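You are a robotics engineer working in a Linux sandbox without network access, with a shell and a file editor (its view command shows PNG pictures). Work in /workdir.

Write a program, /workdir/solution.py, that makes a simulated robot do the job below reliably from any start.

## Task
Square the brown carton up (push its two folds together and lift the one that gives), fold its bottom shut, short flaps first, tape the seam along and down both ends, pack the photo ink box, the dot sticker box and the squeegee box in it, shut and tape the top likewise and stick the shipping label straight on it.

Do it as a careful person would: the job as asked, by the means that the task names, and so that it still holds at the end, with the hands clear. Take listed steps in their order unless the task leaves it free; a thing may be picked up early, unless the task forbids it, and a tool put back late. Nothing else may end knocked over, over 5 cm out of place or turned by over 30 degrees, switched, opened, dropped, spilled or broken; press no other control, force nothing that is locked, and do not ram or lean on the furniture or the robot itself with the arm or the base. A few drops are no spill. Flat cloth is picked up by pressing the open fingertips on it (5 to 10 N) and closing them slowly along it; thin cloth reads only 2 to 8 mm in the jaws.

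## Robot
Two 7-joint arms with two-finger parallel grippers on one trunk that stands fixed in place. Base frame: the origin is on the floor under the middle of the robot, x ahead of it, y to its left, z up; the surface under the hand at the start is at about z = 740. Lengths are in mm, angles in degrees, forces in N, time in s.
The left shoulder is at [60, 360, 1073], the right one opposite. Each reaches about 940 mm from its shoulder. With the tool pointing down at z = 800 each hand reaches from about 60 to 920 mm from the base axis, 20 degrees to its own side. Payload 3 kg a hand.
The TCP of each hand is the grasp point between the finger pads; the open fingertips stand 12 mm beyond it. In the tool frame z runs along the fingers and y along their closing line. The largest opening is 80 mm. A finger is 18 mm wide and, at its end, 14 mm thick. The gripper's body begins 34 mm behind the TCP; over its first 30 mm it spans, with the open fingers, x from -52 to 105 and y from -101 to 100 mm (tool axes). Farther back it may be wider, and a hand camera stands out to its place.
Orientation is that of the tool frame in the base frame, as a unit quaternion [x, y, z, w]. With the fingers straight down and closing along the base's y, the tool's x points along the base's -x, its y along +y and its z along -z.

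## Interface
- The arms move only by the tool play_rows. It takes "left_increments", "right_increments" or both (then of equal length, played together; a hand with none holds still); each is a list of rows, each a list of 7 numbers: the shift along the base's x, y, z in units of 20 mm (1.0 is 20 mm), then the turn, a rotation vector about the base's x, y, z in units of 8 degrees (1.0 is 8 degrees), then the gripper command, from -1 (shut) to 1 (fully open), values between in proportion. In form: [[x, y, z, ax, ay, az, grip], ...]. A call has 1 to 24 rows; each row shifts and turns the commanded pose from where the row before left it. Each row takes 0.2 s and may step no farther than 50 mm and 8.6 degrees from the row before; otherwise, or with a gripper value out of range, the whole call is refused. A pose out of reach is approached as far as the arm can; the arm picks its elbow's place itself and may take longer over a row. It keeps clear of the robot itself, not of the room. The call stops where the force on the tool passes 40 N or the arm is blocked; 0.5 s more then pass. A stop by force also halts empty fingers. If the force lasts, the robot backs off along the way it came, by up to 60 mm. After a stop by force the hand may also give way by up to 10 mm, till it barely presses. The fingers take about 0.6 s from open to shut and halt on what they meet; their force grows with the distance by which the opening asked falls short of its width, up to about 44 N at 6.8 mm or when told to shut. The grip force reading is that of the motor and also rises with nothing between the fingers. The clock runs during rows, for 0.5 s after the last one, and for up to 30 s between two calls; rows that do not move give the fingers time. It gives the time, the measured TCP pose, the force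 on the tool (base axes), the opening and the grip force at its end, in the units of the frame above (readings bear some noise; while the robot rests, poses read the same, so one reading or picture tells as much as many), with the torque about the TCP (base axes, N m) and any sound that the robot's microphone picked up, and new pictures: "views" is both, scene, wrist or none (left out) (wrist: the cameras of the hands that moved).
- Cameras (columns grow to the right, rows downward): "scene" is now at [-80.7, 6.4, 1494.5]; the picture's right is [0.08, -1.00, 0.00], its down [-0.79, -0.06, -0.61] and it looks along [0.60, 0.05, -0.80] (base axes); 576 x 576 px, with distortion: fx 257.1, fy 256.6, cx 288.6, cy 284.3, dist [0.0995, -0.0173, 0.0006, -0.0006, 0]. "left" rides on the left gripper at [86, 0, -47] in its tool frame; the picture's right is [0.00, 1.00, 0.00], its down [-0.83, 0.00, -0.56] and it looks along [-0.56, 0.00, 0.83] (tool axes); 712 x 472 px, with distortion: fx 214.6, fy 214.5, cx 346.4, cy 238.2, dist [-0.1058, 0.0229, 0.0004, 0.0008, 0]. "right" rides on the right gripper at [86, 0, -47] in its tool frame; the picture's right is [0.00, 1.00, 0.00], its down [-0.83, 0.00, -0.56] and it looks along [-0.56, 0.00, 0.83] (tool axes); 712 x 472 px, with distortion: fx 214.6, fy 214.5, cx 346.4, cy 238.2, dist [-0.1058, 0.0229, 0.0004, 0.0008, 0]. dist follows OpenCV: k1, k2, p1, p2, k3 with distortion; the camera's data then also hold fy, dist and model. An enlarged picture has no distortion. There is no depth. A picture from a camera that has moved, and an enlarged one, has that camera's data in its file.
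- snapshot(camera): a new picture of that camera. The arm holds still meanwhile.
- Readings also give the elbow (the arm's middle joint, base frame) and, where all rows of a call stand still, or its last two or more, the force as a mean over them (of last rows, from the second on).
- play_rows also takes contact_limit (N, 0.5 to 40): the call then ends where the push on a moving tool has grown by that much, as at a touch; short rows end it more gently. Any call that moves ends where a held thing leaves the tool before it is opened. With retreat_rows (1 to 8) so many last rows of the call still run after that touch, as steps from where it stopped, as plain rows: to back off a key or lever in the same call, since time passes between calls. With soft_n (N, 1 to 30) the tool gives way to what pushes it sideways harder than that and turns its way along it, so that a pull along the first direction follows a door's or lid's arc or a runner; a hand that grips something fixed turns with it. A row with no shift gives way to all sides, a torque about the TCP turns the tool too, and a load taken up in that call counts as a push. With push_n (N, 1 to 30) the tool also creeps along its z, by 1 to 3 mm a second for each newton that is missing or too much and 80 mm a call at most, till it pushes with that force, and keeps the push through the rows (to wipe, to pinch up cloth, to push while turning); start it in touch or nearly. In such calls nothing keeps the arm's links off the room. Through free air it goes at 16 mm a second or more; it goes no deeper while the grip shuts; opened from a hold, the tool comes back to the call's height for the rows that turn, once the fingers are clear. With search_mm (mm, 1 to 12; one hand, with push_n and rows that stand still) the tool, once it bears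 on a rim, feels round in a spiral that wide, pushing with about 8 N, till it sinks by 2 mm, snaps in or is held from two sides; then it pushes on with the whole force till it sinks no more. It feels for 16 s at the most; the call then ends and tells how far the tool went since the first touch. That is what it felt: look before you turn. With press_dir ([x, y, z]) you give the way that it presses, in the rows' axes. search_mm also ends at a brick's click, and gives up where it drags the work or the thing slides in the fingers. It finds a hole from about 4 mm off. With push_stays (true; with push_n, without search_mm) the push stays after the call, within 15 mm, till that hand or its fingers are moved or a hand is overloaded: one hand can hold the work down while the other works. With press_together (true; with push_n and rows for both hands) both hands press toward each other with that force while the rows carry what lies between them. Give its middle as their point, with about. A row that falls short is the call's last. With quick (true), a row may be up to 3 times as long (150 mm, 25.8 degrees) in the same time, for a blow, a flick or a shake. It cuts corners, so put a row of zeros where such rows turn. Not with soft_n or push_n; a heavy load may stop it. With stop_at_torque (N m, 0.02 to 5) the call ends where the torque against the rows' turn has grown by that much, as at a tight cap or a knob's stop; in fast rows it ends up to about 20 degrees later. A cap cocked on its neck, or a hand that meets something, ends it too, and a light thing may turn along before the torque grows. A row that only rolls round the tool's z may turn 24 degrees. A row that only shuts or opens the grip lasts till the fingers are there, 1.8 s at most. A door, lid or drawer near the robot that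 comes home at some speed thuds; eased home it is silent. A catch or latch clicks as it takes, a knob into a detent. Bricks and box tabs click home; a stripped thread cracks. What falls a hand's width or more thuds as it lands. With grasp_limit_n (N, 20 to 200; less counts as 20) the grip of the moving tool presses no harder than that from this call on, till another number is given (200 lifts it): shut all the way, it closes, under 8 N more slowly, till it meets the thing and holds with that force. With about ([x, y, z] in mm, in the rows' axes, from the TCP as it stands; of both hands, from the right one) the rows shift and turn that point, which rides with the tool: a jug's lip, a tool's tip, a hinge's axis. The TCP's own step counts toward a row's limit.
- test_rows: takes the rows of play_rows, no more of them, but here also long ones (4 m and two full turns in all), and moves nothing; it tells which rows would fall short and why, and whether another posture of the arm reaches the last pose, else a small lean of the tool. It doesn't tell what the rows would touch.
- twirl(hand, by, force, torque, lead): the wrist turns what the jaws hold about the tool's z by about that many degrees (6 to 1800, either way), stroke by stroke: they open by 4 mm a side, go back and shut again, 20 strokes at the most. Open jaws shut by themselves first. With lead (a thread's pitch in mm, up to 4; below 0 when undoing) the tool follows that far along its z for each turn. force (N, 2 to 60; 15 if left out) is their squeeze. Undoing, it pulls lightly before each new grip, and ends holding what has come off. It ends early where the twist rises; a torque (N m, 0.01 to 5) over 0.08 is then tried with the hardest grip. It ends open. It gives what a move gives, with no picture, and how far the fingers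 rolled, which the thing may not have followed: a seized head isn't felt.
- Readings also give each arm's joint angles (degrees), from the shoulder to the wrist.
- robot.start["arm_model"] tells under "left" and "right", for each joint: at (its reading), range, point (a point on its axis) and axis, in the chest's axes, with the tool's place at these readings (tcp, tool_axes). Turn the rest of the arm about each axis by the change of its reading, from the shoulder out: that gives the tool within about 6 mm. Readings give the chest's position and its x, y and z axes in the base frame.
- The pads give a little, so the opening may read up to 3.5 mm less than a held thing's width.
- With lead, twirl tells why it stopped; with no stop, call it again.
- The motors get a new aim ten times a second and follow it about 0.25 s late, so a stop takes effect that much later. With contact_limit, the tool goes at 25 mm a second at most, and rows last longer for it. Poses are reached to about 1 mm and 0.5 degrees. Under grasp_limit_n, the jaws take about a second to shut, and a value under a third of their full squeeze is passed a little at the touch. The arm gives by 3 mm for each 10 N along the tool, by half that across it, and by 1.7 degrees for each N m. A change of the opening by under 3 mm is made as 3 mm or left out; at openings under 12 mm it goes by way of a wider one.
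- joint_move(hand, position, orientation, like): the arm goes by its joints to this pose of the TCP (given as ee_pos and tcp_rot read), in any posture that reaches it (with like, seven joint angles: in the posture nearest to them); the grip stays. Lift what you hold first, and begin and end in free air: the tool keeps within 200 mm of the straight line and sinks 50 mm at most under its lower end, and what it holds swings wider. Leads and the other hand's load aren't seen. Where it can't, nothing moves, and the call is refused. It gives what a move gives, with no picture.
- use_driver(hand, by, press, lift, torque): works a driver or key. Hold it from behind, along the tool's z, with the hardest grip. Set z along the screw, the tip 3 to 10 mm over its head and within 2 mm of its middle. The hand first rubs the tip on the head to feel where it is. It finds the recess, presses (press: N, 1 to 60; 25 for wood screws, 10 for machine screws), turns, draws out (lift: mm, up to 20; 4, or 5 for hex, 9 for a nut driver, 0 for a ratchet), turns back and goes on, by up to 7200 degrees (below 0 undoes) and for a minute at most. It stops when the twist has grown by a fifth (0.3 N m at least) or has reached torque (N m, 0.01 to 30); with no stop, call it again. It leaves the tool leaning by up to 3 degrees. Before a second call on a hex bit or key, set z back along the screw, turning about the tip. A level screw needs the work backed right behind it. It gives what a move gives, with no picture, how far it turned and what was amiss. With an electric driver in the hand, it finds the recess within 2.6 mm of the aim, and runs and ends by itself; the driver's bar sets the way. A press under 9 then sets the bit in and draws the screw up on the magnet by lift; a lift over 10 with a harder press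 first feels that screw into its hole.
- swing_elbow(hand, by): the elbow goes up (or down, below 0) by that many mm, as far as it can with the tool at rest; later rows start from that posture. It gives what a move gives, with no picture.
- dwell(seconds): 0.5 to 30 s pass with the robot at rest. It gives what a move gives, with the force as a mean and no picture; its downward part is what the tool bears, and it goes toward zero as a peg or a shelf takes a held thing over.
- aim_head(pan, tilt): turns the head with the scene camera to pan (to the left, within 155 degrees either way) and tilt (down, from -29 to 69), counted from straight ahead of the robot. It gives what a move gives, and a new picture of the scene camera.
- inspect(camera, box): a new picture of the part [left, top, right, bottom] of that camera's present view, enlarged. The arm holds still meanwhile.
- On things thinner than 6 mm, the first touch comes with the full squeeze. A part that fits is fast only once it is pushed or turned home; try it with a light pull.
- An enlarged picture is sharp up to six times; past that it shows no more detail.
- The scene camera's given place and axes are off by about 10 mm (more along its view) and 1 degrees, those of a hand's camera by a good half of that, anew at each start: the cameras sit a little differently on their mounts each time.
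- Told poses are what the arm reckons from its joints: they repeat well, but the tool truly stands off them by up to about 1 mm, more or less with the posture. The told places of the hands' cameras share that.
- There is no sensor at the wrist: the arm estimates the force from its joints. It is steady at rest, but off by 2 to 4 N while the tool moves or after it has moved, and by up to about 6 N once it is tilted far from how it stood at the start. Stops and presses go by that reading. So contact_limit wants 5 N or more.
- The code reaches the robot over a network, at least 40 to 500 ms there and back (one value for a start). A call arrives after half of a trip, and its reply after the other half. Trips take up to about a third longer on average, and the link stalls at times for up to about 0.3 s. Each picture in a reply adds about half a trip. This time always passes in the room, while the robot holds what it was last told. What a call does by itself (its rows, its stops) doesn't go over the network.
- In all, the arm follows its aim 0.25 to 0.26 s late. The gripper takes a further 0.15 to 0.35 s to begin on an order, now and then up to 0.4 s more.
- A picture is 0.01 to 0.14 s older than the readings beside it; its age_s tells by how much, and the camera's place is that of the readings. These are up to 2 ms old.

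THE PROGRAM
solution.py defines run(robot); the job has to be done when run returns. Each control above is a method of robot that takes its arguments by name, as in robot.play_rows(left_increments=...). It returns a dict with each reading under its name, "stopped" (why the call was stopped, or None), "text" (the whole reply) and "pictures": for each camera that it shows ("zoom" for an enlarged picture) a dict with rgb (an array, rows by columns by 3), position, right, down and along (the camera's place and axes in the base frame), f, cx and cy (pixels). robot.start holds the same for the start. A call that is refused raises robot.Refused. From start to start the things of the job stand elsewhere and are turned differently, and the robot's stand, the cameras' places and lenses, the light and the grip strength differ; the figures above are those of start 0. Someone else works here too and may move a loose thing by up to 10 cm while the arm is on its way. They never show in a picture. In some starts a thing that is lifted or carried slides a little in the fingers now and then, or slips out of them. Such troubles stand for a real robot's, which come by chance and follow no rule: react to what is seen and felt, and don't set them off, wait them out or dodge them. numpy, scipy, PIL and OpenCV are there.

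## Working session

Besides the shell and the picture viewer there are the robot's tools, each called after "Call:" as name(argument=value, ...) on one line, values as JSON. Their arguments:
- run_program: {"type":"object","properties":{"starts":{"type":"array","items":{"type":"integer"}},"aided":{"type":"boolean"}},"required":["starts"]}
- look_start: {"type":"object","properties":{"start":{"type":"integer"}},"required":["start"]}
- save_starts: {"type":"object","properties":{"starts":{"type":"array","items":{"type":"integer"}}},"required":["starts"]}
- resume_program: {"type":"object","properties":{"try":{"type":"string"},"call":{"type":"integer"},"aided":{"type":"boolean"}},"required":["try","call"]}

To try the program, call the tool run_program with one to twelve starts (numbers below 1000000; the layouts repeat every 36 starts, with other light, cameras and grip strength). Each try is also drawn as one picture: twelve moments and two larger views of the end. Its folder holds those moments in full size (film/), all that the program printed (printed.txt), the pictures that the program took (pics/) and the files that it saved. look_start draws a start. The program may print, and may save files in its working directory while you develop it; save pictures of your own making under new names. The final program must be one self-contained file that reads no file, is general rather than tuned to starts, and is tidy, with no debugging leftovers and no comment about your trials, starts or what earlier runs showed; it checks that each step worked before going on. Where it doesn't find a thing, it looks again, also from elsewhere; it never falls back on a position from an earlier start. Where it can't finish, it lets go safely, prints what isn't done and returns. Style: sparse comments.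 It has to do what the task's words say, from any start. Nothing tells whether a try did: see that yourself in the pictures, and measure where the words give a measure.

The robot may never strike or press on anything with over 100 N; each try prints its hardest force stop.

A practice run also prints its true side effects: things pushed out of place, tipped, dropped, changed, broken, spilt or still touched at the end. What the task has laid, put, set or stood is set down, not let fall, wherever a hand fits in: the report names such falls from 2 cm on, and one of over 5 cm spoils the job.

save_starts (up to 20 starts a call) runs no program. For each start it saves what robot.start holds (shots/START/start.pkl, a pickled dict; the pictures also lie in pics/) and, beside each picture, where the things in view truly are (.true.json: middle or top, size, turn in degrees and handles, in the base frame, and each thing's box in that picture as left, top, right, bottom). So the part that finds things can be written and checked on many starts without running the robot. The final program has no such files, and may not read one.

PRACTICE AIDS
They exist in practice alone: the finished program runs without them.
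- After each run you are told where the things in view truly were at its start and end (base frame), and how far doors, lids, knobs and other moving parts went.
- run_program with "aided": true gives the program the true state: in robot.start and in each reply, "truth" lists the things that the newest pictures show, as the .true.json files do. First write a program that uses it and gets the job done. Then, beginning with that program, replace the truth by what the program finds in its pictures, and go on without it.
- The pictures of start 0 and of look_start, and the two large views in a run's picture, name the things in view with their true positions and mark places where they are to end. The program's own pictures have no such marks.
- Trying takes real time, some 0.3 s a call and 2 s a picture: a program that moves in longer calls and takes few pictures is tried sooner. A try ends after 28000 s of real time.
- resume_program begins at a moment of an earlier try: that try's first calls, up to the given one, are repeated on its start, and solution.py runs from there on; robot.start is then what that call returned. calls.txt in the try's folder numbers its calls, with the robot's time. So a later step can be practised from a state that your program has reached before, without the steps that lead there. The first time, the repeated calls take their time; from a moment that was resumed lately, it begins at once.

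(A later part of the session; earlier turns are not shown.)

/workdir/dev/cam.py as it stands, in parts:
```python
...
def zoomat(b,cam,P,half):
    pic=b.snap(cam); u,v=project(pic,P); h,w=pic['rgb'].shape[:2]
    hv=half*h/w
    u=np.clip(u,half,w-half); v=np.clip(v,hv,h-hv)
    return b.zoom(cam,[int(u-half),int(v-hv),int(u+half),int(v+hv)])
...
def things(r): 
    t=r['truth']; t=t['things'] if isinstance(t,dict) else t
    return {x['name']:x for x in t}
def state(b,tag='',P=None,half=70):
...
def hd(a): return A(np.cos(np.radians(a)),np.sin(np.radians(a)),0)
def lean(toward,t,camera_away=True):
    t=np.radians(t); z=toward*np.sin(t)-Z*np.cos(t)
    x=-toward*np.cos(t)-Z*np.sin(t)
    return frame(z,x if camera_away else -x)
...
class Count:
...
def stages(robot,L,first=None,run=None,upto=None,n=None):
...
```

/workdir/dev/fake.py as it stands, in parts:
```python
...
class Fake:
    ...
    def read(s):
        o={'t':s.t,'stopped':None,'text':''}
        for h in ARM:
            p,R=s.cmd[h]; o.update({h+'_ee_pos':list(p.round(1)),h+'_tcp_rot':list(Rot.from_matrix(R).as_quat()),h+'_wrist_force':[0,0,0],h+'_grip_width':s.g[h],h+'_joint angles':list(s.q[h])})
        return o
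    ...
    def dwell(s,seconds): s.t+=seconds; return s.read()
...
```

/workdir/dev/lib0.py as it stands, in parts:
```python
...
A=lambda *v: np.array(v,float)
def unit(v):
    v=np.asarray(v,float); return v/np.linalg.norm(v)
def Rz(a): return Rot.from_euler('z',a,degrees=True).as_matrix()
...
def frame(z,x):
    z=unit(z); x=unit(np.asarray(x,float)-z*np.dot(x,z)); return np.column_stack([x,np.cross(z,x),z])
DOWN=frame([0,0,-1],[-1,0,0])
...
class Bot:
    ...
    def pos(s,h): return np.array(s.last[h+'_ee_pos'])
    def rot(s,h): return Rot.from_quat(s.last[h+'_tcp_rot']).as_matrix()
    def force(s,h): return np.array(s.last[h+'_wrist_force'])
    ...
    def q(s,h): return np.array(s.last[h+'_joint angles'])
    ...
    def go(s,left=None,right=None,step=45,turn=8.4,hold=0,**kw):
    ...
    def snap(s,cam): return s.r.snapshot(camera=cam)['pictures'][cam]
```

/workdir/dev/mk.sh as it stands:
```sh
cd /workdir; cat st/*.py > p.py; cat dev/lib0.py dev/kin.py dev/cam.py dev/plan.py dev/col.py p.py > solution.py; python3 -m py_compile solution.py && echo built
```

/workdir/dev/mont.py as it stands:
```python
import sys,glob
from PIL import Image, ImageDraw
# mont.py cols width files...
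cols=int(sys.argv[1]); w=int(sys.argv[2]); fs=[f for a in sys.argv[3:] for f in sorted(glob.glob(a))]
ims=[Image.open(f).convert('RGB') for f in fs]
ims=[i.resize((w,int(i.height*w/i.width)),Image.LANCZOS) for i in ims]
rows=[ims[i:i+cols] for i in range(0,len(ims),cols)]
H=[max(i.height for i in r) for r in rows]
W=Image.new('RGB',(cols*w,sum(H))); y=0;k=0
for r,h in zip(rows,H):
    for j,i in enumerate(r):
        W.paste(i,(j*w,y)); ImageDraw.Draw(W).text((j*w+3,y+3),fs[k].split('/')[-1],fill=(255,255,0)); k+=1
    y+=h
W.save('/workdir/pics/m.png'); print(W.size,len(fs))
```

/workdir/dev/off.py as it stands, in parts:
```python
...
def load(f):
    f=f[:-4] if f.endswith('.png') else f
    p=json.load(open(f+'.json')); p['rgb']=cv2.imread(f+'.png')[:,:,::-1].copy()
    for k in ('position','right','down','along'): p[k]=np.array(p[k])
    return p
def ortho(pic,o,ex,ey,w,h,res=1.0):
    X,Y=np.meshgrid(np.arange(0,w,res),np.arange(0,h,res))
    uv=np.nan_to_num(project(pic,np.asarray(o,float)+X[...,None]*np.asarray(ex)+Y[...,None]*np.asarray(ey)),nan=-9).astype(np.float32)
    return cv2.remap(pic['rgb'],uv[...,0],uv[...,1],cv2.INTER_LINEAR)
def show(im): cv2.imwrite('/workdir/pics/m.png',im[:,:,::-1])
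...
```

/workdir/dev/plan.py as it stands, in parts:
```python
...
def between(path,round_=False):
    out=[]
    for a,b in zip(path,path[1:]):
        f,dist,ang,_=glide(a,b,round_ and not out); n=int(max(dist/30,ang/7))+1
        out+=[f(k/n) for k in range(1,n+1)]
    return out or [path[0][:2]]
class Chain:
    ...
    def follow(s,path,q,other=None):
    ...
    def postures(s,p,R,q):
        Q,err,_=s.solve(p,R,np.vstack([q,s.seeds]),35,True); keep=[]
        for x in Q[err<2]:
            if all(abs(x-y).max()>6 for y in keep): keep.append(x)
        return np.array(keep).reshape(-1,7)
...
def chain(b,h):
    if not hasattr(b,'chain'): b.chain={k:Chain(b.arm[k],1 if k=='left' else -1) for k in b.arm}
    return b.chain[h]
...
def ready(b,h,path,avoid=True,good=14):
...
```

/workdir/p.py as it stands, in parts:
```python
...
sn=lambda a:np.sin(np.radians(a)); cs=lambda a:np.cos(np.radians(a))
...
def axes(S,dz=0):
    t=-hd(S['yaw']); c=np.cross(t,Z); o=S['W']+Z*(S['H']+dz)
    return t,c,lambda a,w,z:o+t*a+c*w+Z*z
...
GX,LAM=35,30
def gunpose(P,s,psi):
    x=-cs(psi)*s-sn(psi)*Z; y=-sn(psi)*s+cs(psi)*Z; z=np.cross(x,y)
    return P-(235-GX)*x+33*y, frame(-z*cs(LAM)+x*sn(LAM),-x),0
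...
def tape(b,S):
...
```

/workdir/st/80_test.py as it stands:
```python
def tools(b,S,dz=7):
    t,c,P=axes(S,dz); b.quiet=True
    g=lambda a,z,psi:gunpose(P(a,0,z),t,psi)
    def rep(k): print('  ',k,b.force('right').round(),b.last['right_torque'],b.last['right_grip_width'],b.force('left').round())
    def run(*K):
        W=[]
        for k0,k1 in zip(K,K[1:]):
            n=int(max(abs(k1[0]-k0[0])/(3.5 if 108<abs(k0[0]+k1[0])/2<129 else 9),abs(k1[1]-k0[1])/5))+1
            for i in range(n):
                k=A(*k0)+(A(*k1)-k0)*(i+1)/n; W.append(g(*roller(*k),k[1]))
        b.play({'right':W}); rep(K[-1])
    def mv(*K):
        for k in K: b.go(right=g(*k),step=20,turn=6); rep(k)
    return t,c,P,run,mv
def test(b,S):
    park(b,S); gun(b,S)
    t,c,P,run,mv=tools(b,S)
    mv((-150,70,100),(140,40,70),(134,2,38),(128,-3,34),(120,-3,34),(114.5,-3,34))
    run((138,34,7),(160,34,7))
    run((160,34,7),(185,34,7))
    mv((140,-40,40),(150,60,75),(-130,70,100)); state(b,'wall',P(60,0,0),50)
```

Call:
resume_program(try="053_start1", call=88, aided=true)

```text
start 1: the program ran to its end; ended at 233 s after 26 calls; force stops 0; side effects: order back bottom is still touched; order gun is still touched; picture: runs/054_start1/film.png
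truly, at the start (base frame, mm): brown carton middle [562.0, -244.0, 742.0], turned -45.0 degrees; photo ink box middle [346.0, -192.0, 761.0], turned -134.0 degrees; brown carton inside top [531.0, -275.0, 818.0], turned -45.0 degrees; dot sticker box middle [436.0, -50.0, 759.0], turned -100.0 degrees; squeegee box middle [716.0, -85.0, 752.0], turned 94.0 degrees; shipping label middle [548.0, 11.0, 815.0], turned -45.0 degrees; label feeder middle [566.0, 29.0, 777.0], turned -45.0 degrees; brown carton back bottom flap middle [605.0, -413.0, 751.0], turned to 0.0 degrees (shut 90.0, open 0.0); brown carton front bottom flap middle [499.0, -307.0, 742.0], turned to 0.0 degrees (shut 90.0, open 0.0); brown carton left bottom flap middle [481.0, -283.0, 748.0], turned to 0.0 degrees (shut 90.0, open 0.0); brown carton left top flap middle [601.0, -163.0, 748.0], turned to 0.0 degrees (shut 90.0, open 0.0); brown carton back wall middle [668.0, -350.0, 751.0], turned to 178.0 degrees (shut 90.0, open 0.0); brown carton front top flap middle [625.0, -181.0, 742.0], turned to 0.0 degrees (shut 90.0, open 0.0); light switch rocker middle [872.0, 165.0, 1193.0], turned to 7.0 degrees (shut -7.0, open 7.0); brown carton left wall middle [541.0, -223.0, 748.0], turned to 2.0 degrees (shut 90.0, open 0.0); carton leaflet middle [915.0, -40.0, 873.0], turned -45.0 degrees
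truly, at the end (base frame, mm): brown carton middle [494.0, -325.0, 866.0], turned -56.0 degrees; photo ink box middle [346.0, -192.0, 761.0], turned -134.0 degrees; brown carton inside top [558.0, -282.0, 911.0], turned -56.0 degrees; dot sticker box middle [436.0, -50.0, 759.0], turned -100.0 degrees; squeegee box middle [716.0, -85.0, 752.0], turned 94.0 degrees; shipping label middle [548.0, 11.0, 815.0], turned -45.0 degrees; brown carton back bottom flap middle [593.0, -265.0, 917.0], turned to 90.1 degrees (shut 90.0, open 0.0); brown carton left bottom flap middle [520.0, -228.0, 913.0], turned to 89.8 degrees (shut 90.0, open 0.0); brown carton back wall middle [624.0, -244.0, 866.0], turned to 91.9 degrees (shut 90.0, open 0.0); red tape gun middle [676.0, -450.0, 1120.0], turned 96.0 degrees; brown carton left wall middle [500.0, -196.0, 866.0], turned to 88.1 degrees (shut 90.0, open 0.0); brown carton front bottom flap middle [526.0, -304.0, 917.0], turned to 90.1 degrees (shut 90.0, open 0.0); brown carton right bottom flap middle [598.0, -341.0, 913.0], turned to 89.8 degrees (shut 90.0, open 0.0); brown carton back top flap middle [622.0, -245.0, 778.0], turned to 3.2 degrees (shut 90.0, open 0.0); brown carton left top flap middle [499.0, -195.0, 781.0], turned to -0.9 degrees (shut 90.0, open 0.0); brown carton right wall middle [619.0, -373.0, 866.0], turned to 88.1 degrees (shut 90.0, open 0.0)
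truly, parts that move: brown carton back bottom flap turns from 90 (shut) to 0 (open) degrees: 0 at the start, 0 to 90.3 on the way, 90.1 at the end; brown carton front bottom flap turns from 90 (shut) to 0 (open) degrees: 0 at the start, 0 to 90.3 on the way, 90.1 at the end; brown carton left bottom flap turns from 90 (shut) to 0 (open) degrees: 0 at the start, 0 to 90 on the way, 89.8 at the end; brown carton left top flap turns from 90 (shut) to 0 (open) degrees: 0 at the start, -1 to 0 on the way, -0.9 at the end; brown carton back wall turns from 90 (shut) to 0 (open) degrees: 178 at the start, 91.9 to 178 on the way, 91.9 at the end; brown carton front top flap turns from 90 (shut) to 0 (open) degrees: 0 at the start, -1 to 0 on the way, -0.2 at the end; light switch rocker turns from -7 (shut) to 7 (open) degrees: 7 at the start, 7 to 7 on the way, 7 at the end; brown carton left wall turns from 90 (shut) to 0 (open) degrees: 2 at the start, 2 to 88.1 on the way, 88.1 at the end
  q [  8  63  50  69   2  58 -90] [-66  64  77  68 -37  71 -56]
t183.2 r [849.9, -535.2, 770.1] F[ 1  1 -3] w22 
t184.9 r [849.7, -535.5, 770.0] F[1 1 1] w60 
None
[-133, -13]
  ready right direct 12 False
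t195.8 r [849.7, -535.6, 768.1] F[1 2 1] w22 
  q [  8  63  50  69   2  58 -90] [-65  62  73  68 -33  69 -58]
  q [  8  63  50  69   2  58 -90] [-109   37  100  126 -104   21 -105]
  ready right direct 13 False
  q [  8  63  50  69   2  58 -90] [ -95   82   95  121  -57   33 -194]
   (-150, 70, 100) [-2.  0. -4.] [-0.35, -0.23, -0.13] 21.8 [-0.  5. 15.]
   (140, 40, 70) [-1. -0. -4.] [-0.08, -0.04, -0.18] 22.1 [ 1.  3. 16.]
   (134, 2, 38) [-1. -0. -4.] [0.05, -0.06, 0.15] 21.8 [ 1.  4. 16.]
   (128, -3, 34) [ 0. -0. -3.] [0.0, -0.03, 0.14] 21.8 [ 1.  3. 16.]
   (120, -3, 34) [-1.  1. -3.] [0.05, 0.13, 0.1] 21.8 [ 1.  3. 16.]
   (114.5, -3, 34) [-3.  3. -3.] [0.45, 0.55, 0.11] 22.1 [ 1.  4. 16.]
   (160, 34, 7) [-3.  3. -3.] [0.38, 0.33, 0.12] 22.4 [ 2.  2. 15.]
   (185, 34, 7) [-3.  4. -4.] [0.57, 0.26, 0.15] 22.4 [ 2.  2. 15.]
   (140, -40, 40) [-1.  0. -3.] [0.12, 0.07, -0.24] 22.4 [ 1.  4. 16.]
   (150, 60, 75) [-1.  1. -4.] [-0.08, 0.04, -0.26] 22.1 [ 1.  4. 15.]
   (-130, 70, 100) [ 0.  1. -4.] [-0.27, 0.0, 0.06] 22.1 [ 1.  3. 15.]
wall [494.0, -325.0, 866.0] -56.0 90 kbf90 ktf3 kw92 fbf90 lbf90 ltf-1 lw88 rbf90 rw88
== test call 114 real 172
```

View /workdir/pics/m.png

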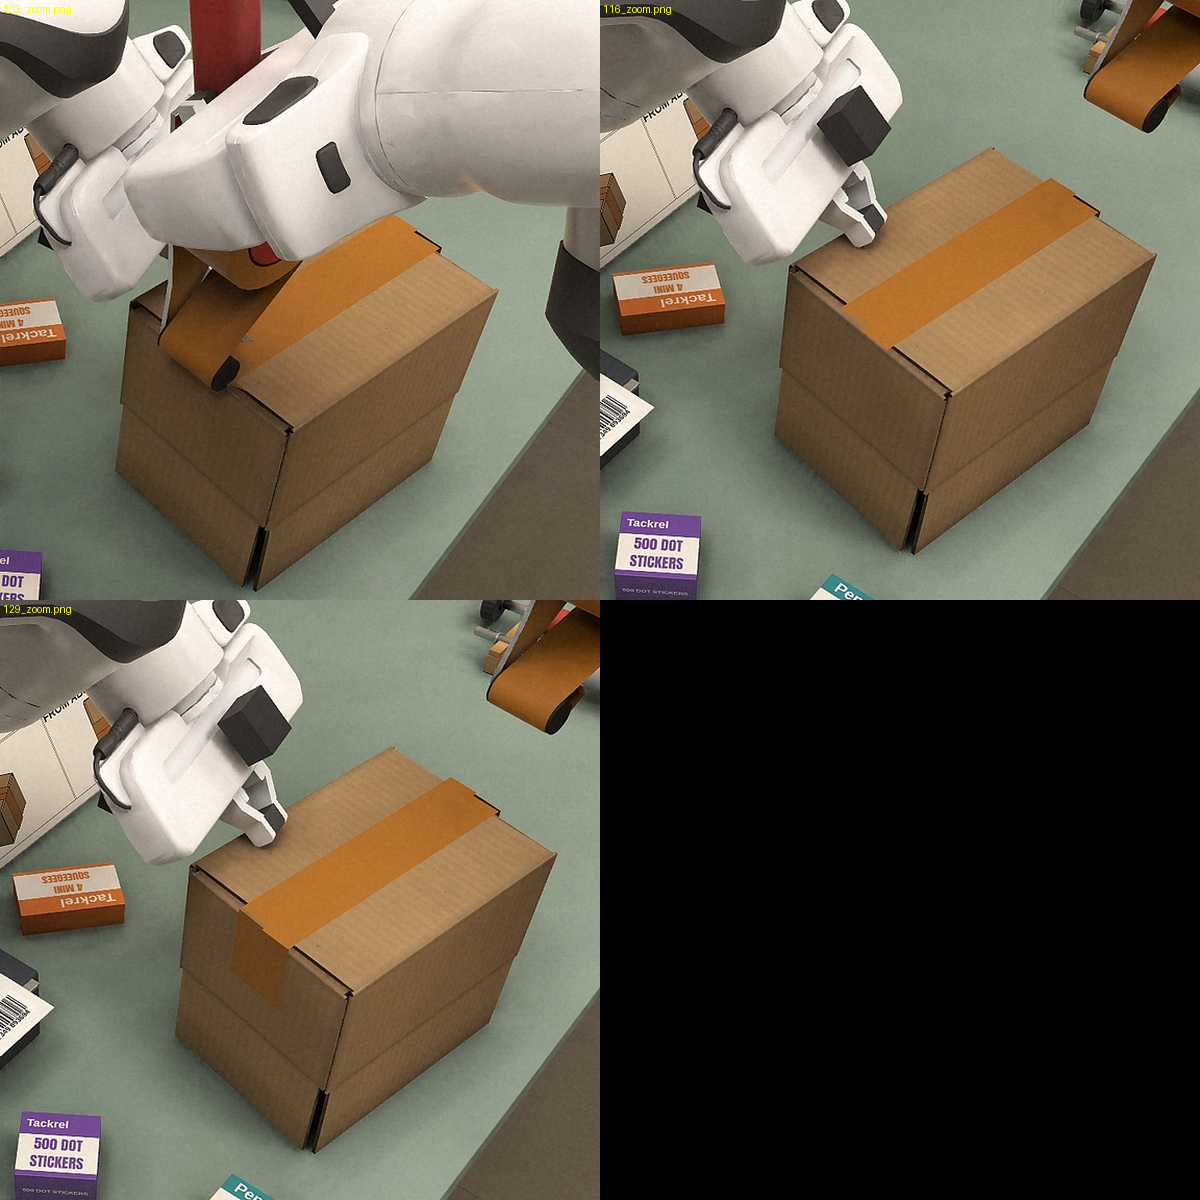

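```bash
cd /workdir
sed -n 86,102p runs/054_start1/calls.txt; python3 - <<'EOF'
s=open('/workdir/st/80_test.py').read()
s=s[:s.index('def test')]+'''def rel(b,tag):
    r=b.r.snapshot(camera='right'); T=things(r).get('red tape gun')
    if not T: T=things(b.r.snapshot(camera='scene')).get('red tape gun')
    if not T: return print(tag,'unseen')
    R=b.rot('right')@lean(A(1,0,0),LAM).T; p=b.pos('right')
    h=(A(*T['handles'][0])-p)@R; c=(A(*T['centre'])-p)@R
    print(tag,'handle',h.round(1),'centre',c.round(1),'pitch %.1f'%np.degrees(np.arctan2(c[2]-h[2],c[0]-h[0])),T['yaw'],T['tilt'],b.last['right_grip_width'],b.last['right_grip_force'])
def test(b,S):
    G=S['O']+A(622,-399,29)+hd(50)*GX; R=lean(hd(50),LAM); b.quiet=True; up=(G+Z*300-hd(50)*100,R,0)
    t,c,P=axes(S,7); via=gunpose(P(-200,0,40),Rz(-45)@t,90)
    b.go(right=(G+Z*40,R,60))
    b.go(right=(G,R,60),step=15); rel(b,'open')
    b.go(right=(G,R,0),hold=2); rel(b,'shut')
    b.go(right=(G+Z*30,R,0),step=10); rel(b,'30')
    b.go(right=up); rel(b,'up')
    b.last=b.r.dwell(seconds=5); rel(b,'5s')
    b.go(right=via); rel(b,'via')
    b.go(right=gunpose(P(-150,0,-10),t,102)); rel(b,'start')
    b.go(right=via); b.go(right=up); rel(b,'up')
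'''
open('/workdir/st/80_test.py','w').write(s)
EOF
```

```text
86 166.0 s play_rows
87 170.9 s play_rows
88 171.2 s inspect
89 173.7 s play_rows
90 178.6 s play_rows
91 181.0 s play_rows
92 183.2 s play_rows
93 184.9 s play_rows
94 187.2 s play_rows
95 187.4 s snapshot
96 189.6 s play_rows
97 191.7 s play_rows
98 193.4 s play_rows
99 195.8 s play_rows
100 198.6 s play_rows
101 203.3 s play_rows
102 206.0 s play_rows
```

```bash
cd /workdir; cat > st/99_run.py <<'EOF'
def run(robot):
    import pickle
    S=pickle.load(open('/workdir/runs/039_start1/tape.pkl','rb')); b=Bot(Count(robot,96)); b.scene=S['scene']; b.grip['left']=0
    test(b,S)
EOF
sh dev/mk.sh
```

```text
built
```

Call:
resume_program(try="054_start1", call=96, aided=true)

```text
start 1: the program ran to its end; ended at 224 s after 18 calls; force stops 0; side effects: order back bottom is still touched; order gun is still touched; picture: runs/055_start1/film.png
truly, at the start (base frame, mm): brown carton middle [562.0, -244.0, 742.0], turned -45.0 degrees; photo ink box middle [346.0, -192.0, 761.0], turned -134.0 degrees; brown carton inside top [531.0, -275.0, 818.0], turned -45.0 degrees; dot sticker box middle [436.0, -50.0, 759.0], turned -100.0 degrees; squeegee box middle [716.0, -85.0, 752.0], turned 94.0 degrees; shipping label middle [548.0, 11.0, 815.0], turned -45.0 degrees; label feeder middle [566.0, 29.0, 777.0], turned -45.0 degrees; brown carton back bottom flap middle [605.0, -413.0, 751.0], turned to 0.0 degrees (shut 90.0, open 0.0); brown carton front bottom flap middle [499.0, -307.0, 742.0], turned to 0.0 degrees (shut 90.0, open 0.0); brown carton left bottom flap middle [481.0, -283.0, 748.0], turned to 0.0 degrees (shut 90.0, open 0.0); brown carton left top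 flap middle [601.0, -163.0, 748.0], turned to 0.0 degrees (shut 90.0, open 0.0); brown carton back wall middle [668.0, -350.0, 751.0], turned to 178.0 degrees (shut 90.0, open 0.0); brown carton front top flap middle [625.0, -181.0, 742.0], turned to 0.0 degrees (shut 90.0, open 0.0); light switch rocker middle [872.0, 165.0, 1193.0], turned to 7.0 degrees (shut -7.0, open 7.0); brown carton left wall middle [541.0, -223.0, 748.0], turned to 2.0 degrees (shut 90.0, open 0.0); carton leaflet middle [915.0, -40.0, 873.0], turned -45.0 degrees
truly, at the end (base frame, mm): brown carton middle [494.0, -325.0, 866.0], turned -56.0 degrees; photo ink box middle [346.0, -192.0, 761.0], turned -134.0 degrees; brown carton inside top [558.0, -282.0, 911.0], turned -56.0 degrees; dot sticker box middle [436.0, -50.0, 759.0], turned -100.0 degrees; squeegee box middle [716.0, -85.0, 752.0], turned 94.0 degrees; shipping label middle [548.0, 11.0, 815.0], turned -45.0 degrees; brown carton back bottom flap middle [593.0, -265.0, 917.0], turned to 90.1 degrees (shut 90.0, open 0.0); brown carton left bottom flap middle [520.0, -228.0, 913.0], turned to 89.8 degrees (shut 90.0, open 0.0); brown carton back wall middle [624.0, -244.0, 866.0], turned to 91.9 degrees (shut 90.0, open 0.0); red tape gun middle [810.0, -556.0, 1067.0], turned 50.0 degrees; brown carton left wall middle [500.0, -195.0, 866.0], turned to 88.1 degrees (shut 90.0, open 0.0); brown carton front bottom flap middle [526.0, -304.0, 917.0], turned to 90.1 degrees (shut 90.0, open 0.0); brown carton right bottom flap middle [598.0, -341.0, 913.0], turned to 89.8 degrees (shut 90.0, open 0.0); brown carton back top flap middle [622.0, -245.0, 778.0], turned to 3.3 degrees (shut 90.0, open 0.0); brown carton left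 top flap middle [499.0, -195.0, 781.0], turned to -0.9 degrees (shut 90.0, open 0.0); brown carton right wall middle [618.0, -373.0, 866.0], turned to 88.1 degrees (shut 90.0, open 0.0)
truly, parts that move: brown carton back bottom flap turns from 90 (shut) to 0 (open) degrees: 0 at the start, 0 to 90.3 on the way, 90.1 at the end; brown carton front bottom flap turns from 90 (shut) to 0 (open) degrees: 0 at the start, 0 to 90.3 on the way, 90.1 at the end; brown carton left bottom flap turns from 90 (shut) to 0 (open) degrees: 0 at the start, 0 to 90 on the way, 89.8 at the end; brown carton left top flap turns from 90 (shut) to 0 (open) degrees: 0 at the start, -0.9 to 0 on the way, -0.9 at the end; brown carton back wall turns from 90 (shut) to 0 (open) degrees: 178 at the start, 91.9 to 178 on the way, 91.9 at the end; brown carton front top flap turns from 90 (shut) to 0 (open) degrees: 0 at the start, -0.5 to 0.4 on the way, 0.4 at the end; light switch rocker turns from -7 (shut) to 7 (open) degrees: 7 at the start, 7 to 7 on the way, 7 at the end; brown carton left wall turns from 90 (shut) to 0 (open) degrees: 2 at the start, 2 to 88.1 on the way, 88.1 at the end
open handle [-33.7   0.3  -0.3] centre [60.1 17.8 -0. ] pitch 0.2 50.0 0 59.8 0.0
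shut handle [-33.6  -0.2   0.1] centre [60.2 17.3  0.5] pitch 0.2 50.0 0 21.8 27.3
30 handle [-33.4  -0.8   0.6] centre [60.4 16.6 -0.1] pitch -0.4 50.0 0 21.8 26.8
up handle [-33.4  -0.2   0. ] centre [59.8 18.  -0.8] pitch -0.5 50.0 1 21.8 26.8
5s handle [-33.3  -0.5  -0.1] centre [59.8 17.7 -0.9] pitch -0.5 50.0 1 21.8 27.4
via handle [-33.4  -0.5  -0.7] centre [60.5 17.1 -1.6] pitch -0.5 -3.0 91 21.8 27.2
start handle [-33.8   0.4  -0.7] centre [59.7 17.6 -2.1] pitch -0.9 119.0 91 21.8 26.8
up handle [-33.3   0.4   0.4] centre [59.1 17.8 -1.6] pitch -1.2 50.0 1 21.8 27.4
```

```bash
cd /workdir; ls runs/055_start1/pics; python3 dev/mont.py 3 560 "runs/055_start1/pics/*right.png"
```

```text
133_right.json
133_right.png
135_right.json
135_right.png
137_right.json
137_right.png
140_right.json
140_right.png
142_right.json
142_right.png
145_right.json
145_right.png
147_right.json
147_right.png
150_right.json
150_right.png
(1680, 1113) 8
```

View /workdir/pics/m.png

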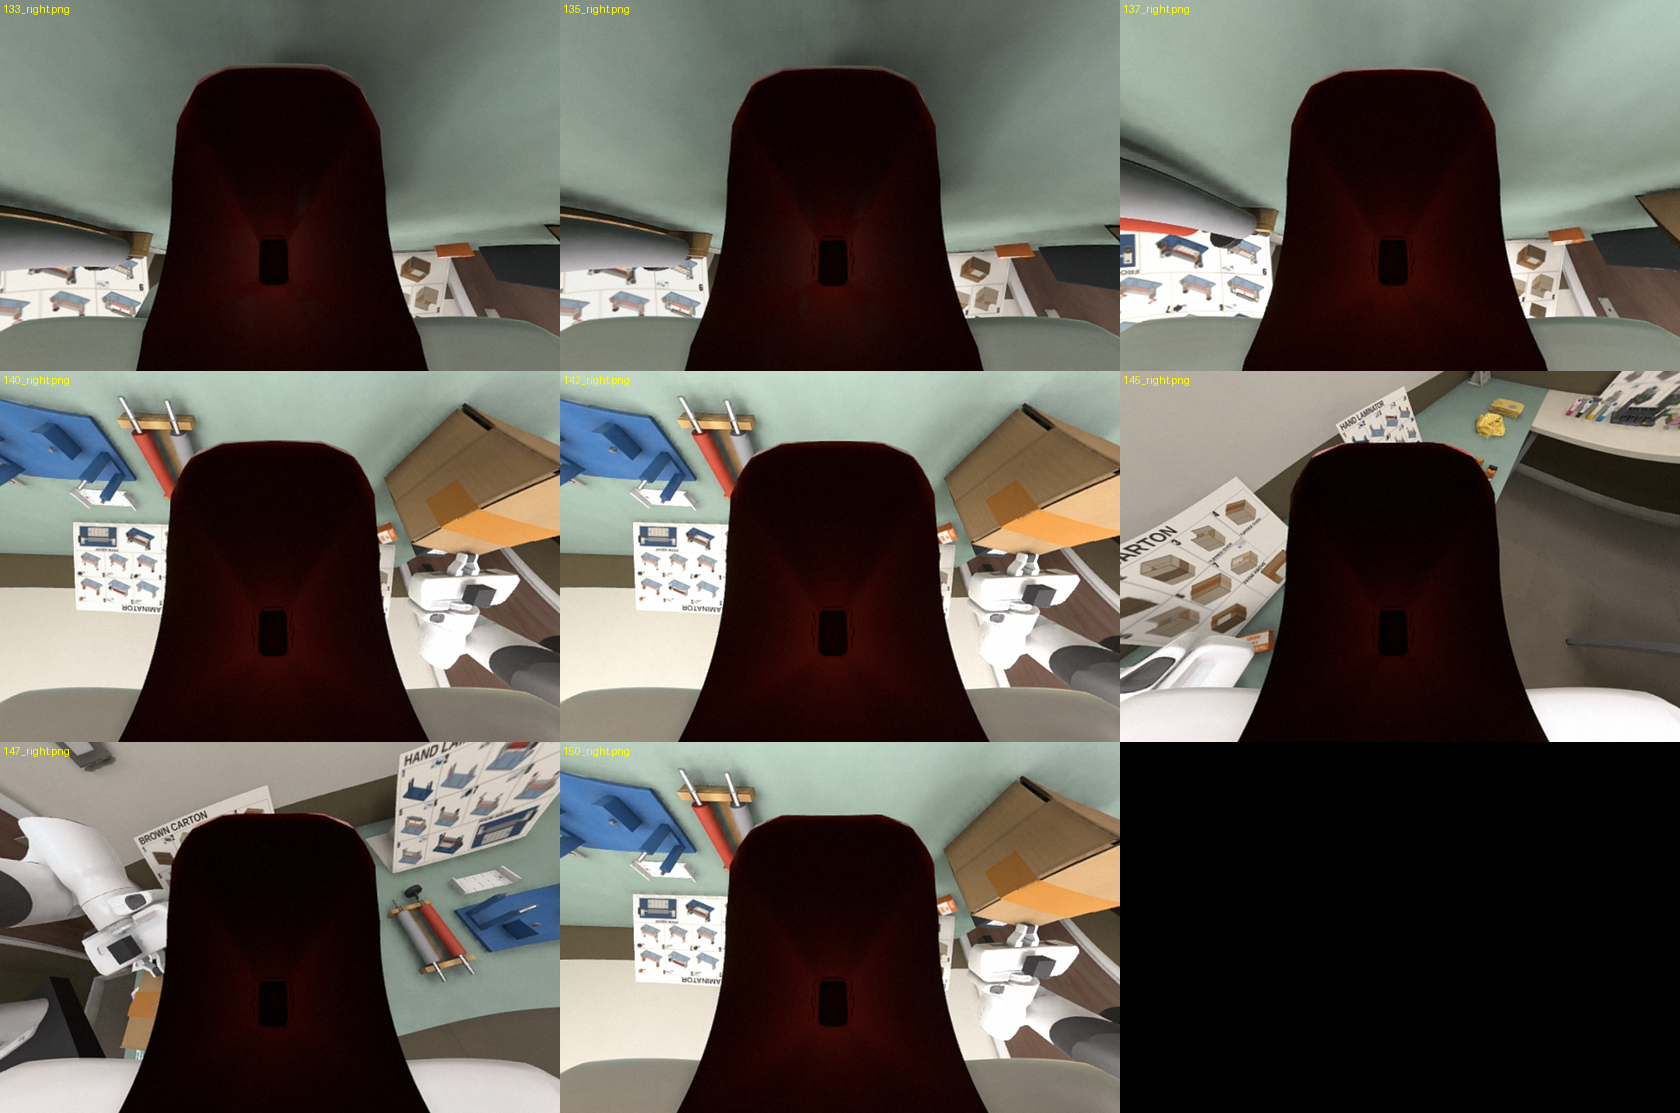

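```bash
cd /workdir
cat > st/80_test.py <<'EOF'
def test(b,S):
    T=things(b.r.snapshot(camera='scene')); F=A(566,29,740); f=hd(-45); v=np.cross(Z,f); b.quiet=True
    b.go(right=(A(600,-450,1100),))
    tipL=A(548,11,815)-v*57
    for p,R in ((tipL-v*90+Z*70,lean(v,60,False)),(tipL-v*30+Z*60-f*130,lean(f,70,False))):
        ready(b,'left',[(p+Z*120,R,80),(p,R)]); b.go(left=(p,R,80)); zoomat(b,'left',tipL+v*30,130); b.go(left=(p+Z*120,R))
    L=A(915,-40,873)
    b.scene=b.snap('scene'); b.go(left=(A(400,350,1150),DOWN))
    for d in (-110,110): state(b,'',L+U*d-V*50,25)
EOF
cat > st/99_run.py <<'EOF'
def run(robot):
    stages(robot,[park,test],first='park',run='039_start1')
EOF
sh dev/mk.sh
```

```text
built
```

Call:
resume_program(try="039_start1", call=98, aided=true)

```text
start 1: the program ran to its end; ended at 208 s after 10 calls; force stops 0; side effects: none; picture: runs/056_start1/film.png
truly, at the start (base frame, mm): brown carton middle [562.0, -244.0, 742.0], turned -45.0 degrees; photo ink box middle [346.0, -192.0, 761.0], turned -134.0 degrees; brown carton inside top [531.0, -275.0, 818.0], turned -45.0 degrees; dot sticker box middle [436.0, -50.0, 759.0], turned -100.0 degrees; squeegee box middle [716.0, -85.0, 752.0], turned 94.0 degrees; shipping label middle [548.0, 11.0, 815.0], turned -45.0 degrees; label feeder middle [566.0, 29.0, 777.0], turned -45.0 degrees; brown carton back bottom flap middle [605.0, -413.0, 751.0], turned to 0.0 degrees (shut 90.0, open 0.0); brown carton front bottom flap middle [499.0, -307.0, 742.0], turned to 0.0 degrees (shut 90.0, open 0.0); brown carton left bottom flap middle [481.0, -283.0, 748.0], turned to 0.0 degrees (shut 90.0, open 0.0); brown carton left top flap middle [601.0, -163.0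, 748.0], turned to 0.0 degrees (shut 90.0, open 0.0); brown carton back wall middle [668.0, -350.0, 751.0], turned to 178.0 degrees (shut 90.0, open 0.0); brown carton front top flap middle [625.0, -181.0, 742.0], turned to 0.0 degrees (shut 90.0, open 0.0); light switch rocker middle [872.0, 165.0, 1193.0], turned to 7.0 degrees (shut -7.0, open 7.0); brown carton left wall middle [541.0, -223.0, 748.0], turned to 2.0 degrees (shut 90.0, open 0.0); carton leaflet middle [915.0, -40.0, 873.0], turned -45.0 degrees
truly, at the end (base frame, mm): brown carton middle [490.0, -321.0, 866.0], turned -54.0 degrees; photo ink box middle [346.0, -192.0, 761.0], turned -134.0 degrees; brown carton inside top [552.0, -276.0, 911.0], turned -54.0 degrees; dot sticker box middle [436.0, -50.0, 759.0], turned -100.0 degrees; squeegee box middle [716.0, -85.0, 752.0], turned 94.0 degrees; shipping label middle [548.0, 11.0, 815.0], turned -45.0 degrees; brown carton right bottom flap middle [595.0, -332.0, 913.0], turned to 89.9 degrees (shut 90.0, open 0.0); brown carton right wall middle [617.0, -364.0, 866.0], turned to 88.1 degrees (shut 90.0, open 0.0); brown carton front bottom flap middle [521.0, -299.0, 917.0], turned to 90.2 degrees (shut 90.0, open 0.0); label feeder middle [566.0, 29.0, 777.0], turned -45.0 degrees; brown carton back bottom flap middle [586.0, -257.0, 917.0], turned to 90.2 degrees (shut 90.0, open 0.0); brown carton left wall middle [490.0, -192.0, 866.0], turned to 88.1 degrees (shut 90.0, open 0.0); brown carton left bottom flap middle [512.0, -223.0, 913.0], turned to 89.9 degrees (shut 90.0, open 0.0); brown carton left top flap middle [490.0, -191.0, 782.0], turned to -0.9 degrees (shut 90.0, open 0.0); brown carton back wall middle [617.0, -234.0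, 866.0], turned to 91.9 degrees (shut 90.0, open 0.0); brown carton right top flap middle [617.0, -364.0, 782.0], turned to -0.0 degrees (shut 90.0, open 0.0)
truly, parts that move: brown carton back bottom flap turns from 90 (shut) to 0 (open) degrees: 0 at the start, -2.1 to 90.3 on the way, 90.2 at the end; brown carton front bottom flap turns from 90 (shut) to 0 (open) degrees: 0 at the start, -0.1 to 90.3 on the way, 90.2 at the end; brown carton left bottom flap turns from 90 (shut) to 0 (open) degrees: 0 at the start, -3.1 to 128.3 on the way, 89.9 at the end; brown carton left top flap turns from 90 (shut) to 0 (open) degrees: 0 at the start, -1 to 0 on the way, -0.9 at the end; brown carton back wall turns from 90 (shut) to 0 (open) degrees: 178 at the start, 49.4 to 178 on the way, 91.9 at the end; brown carton front top flap turns from 90 (shut) to 0 (open) degrees: 0 at the start, -1 to 2.2 on the way, 1.2 at the end; light switch rocker turns from -7 (shut) to 7 (open) degrees: 7 at the start, 7 to 7 on the way, 7 at the end; brown carton left wall turns from 90 (shut) to 0 (open) degrees: 2 at the start, 2 to 130.6 on the way, 88.1 at the end
  ready left direct 30 False
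  ready left direct -21 False
  REACH left  row 2 (row 2: joint 2, 5 at its end (1 is at the shoulder); short by 38.0 mm and 1.0 degre
ABORT reach ["ready(b,'left',[(p+Z*120,R,80),(p,R)]); b.go(left=(p,R,80)); zoomat(b,'left',tipL+v*30,130"]
  q [ -72   99   77  163 -164   51 -114] [-107   52  103  126  -34   52  -38]
abort [490.0, -321.0, 866.0] -54.0 90 kbf90 kw92 fbf90 ftf1 lbf90 ltf-1 lw88 rbf90 rw88
```

```bash
cd /workdir; ls runs/056_start1/pics pics | head -60; python3 dev/mont.py 2 712 "runs/056_start1/pics/*left.png" "runs/056_start1/pics/*zoom.png"
```

```text
pics:
m.png

runs/056_start1/pics:
125_scene.json
125_scene.png
126_scene.json
126_scene.png
130_left.json
130_left.png
131_zoom.json
131_zoom.png
136_zoom.json
136_zoom.png
(1424, 1187) 3
```

View /workdir/pics/m.png

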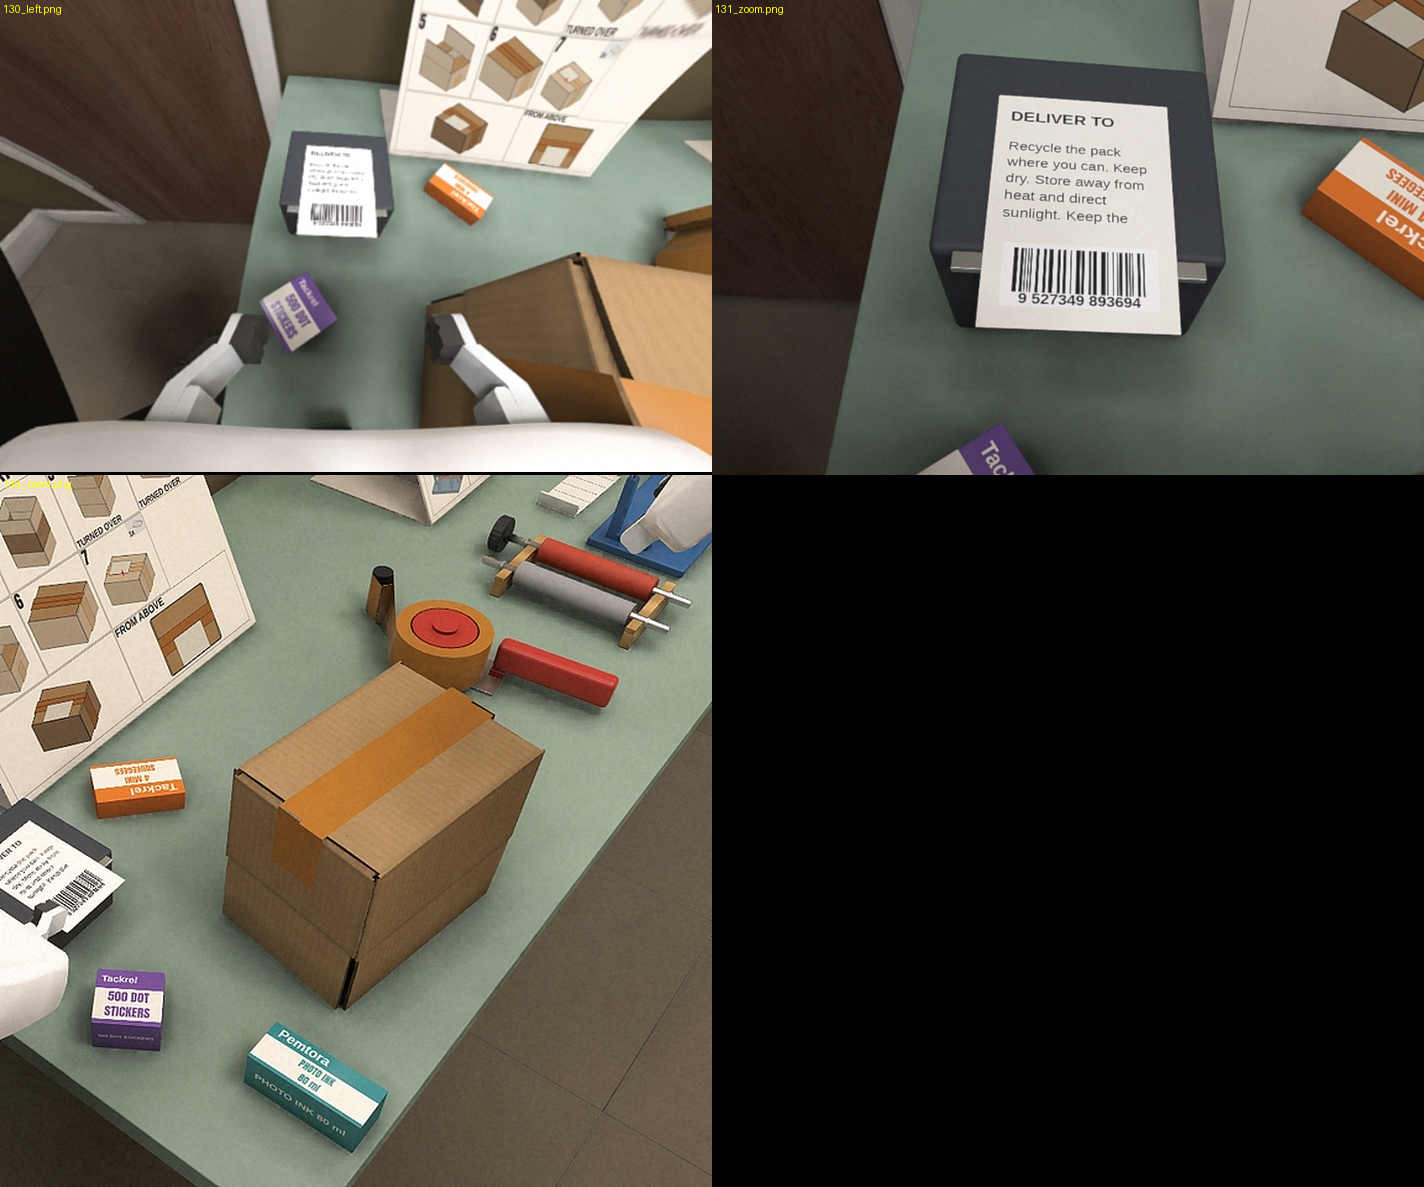

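```bash
cd /workdir; cat > /tmp/t.py <<'EOF'
exec(open('/workdir/dev/off.py').read())
p=load('runs/056_start1/pics/136_zoom.png')
L=A(915,-40,740); foot=L-V*96.5; top=L+Z*265; dn=unit(foot-top)
a=ortho(p,top-U*210+dn*95,U,dn,420,190,0.3)
show(a)
EOF
python3 /tmp/t.py
```

```text
(no output)
```

View /workdir/pics/m.png

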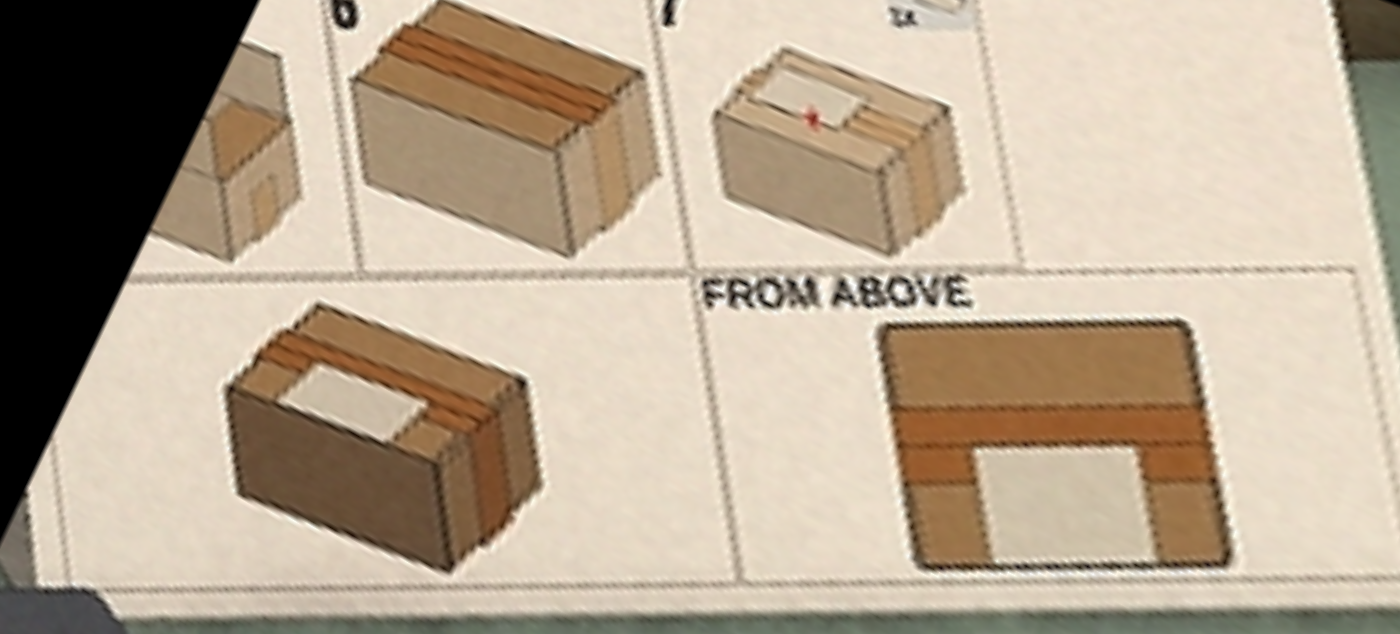

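```bash
cd /workdir
cat > st/80_test.py <<'EOF'
def labelpose(tip_,d,pitch,g,side=1):
    z=d*cs(pitch)-Z*sn(pitch); return tip_-12*z,frame(z,side*np.cross(Z,d)),g
def look(b,tag,h,P):
    r=b.r.snapshot(camera=h); print(tag,things(r).get('shipping label'),b.force(h).round(),b.last[h+'_grip_width'])
def test(b,S):
    v=hd(45); E=A(548,11,815)-v*57; b.quiet=True; h='left'
    b.go(right=(A(600,-450,1100),))
    C=[]
    for side in (1,-1):
        L=lambda x,z,g,p=40:labelpose(E+v*x+Z*z,v,p,g,side)
        path=[L(-20,150,40),L(-20,0,40),L(18,0,40),L(-30,100,0)]; ch=chain(b,h)
        C.append((ch.follow(between(path),ch.postures(*path[0][:2],b.q(h)))[1].max(),side))
    print(C); side=max(C)[1]
    L=lambda x,z,g,p=40:labelpose(E+v*x+Z*z,v,p,g,side)
    ready(b,h,[L(-20,150,40),L(-20,0,40),L(18,0,40),L(-30,100,0)])
    b.go(left=L(-20,0,40)); b.go(left=L(18,0,40),step=10); look(b,'in',h,E); state(b,'',E,25)
    b.go(left=L(18,0,0),hold=3); look(b,'shut',h,E); state(b,'',E,25)
    for x,z in ((13,8),(5,20),(-5,40),(-25,70),(-40,120)):
        b.go(left=L(x,z,0),step=8); look(b,(x,z),h,E)
    state(b,'',E+Z*80,35)
    b.go(left=L(-40,150,0,10)); look(b,'flat',h,E); state(b,'',E+Z*120,35)
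EOF
cat > st/99_run.py <<'EOF'
def run(robot):
    stages(robot,[park,test],first='park',run='039_start1')
EOF
sh dev/mk.sh
```

```text
built
```

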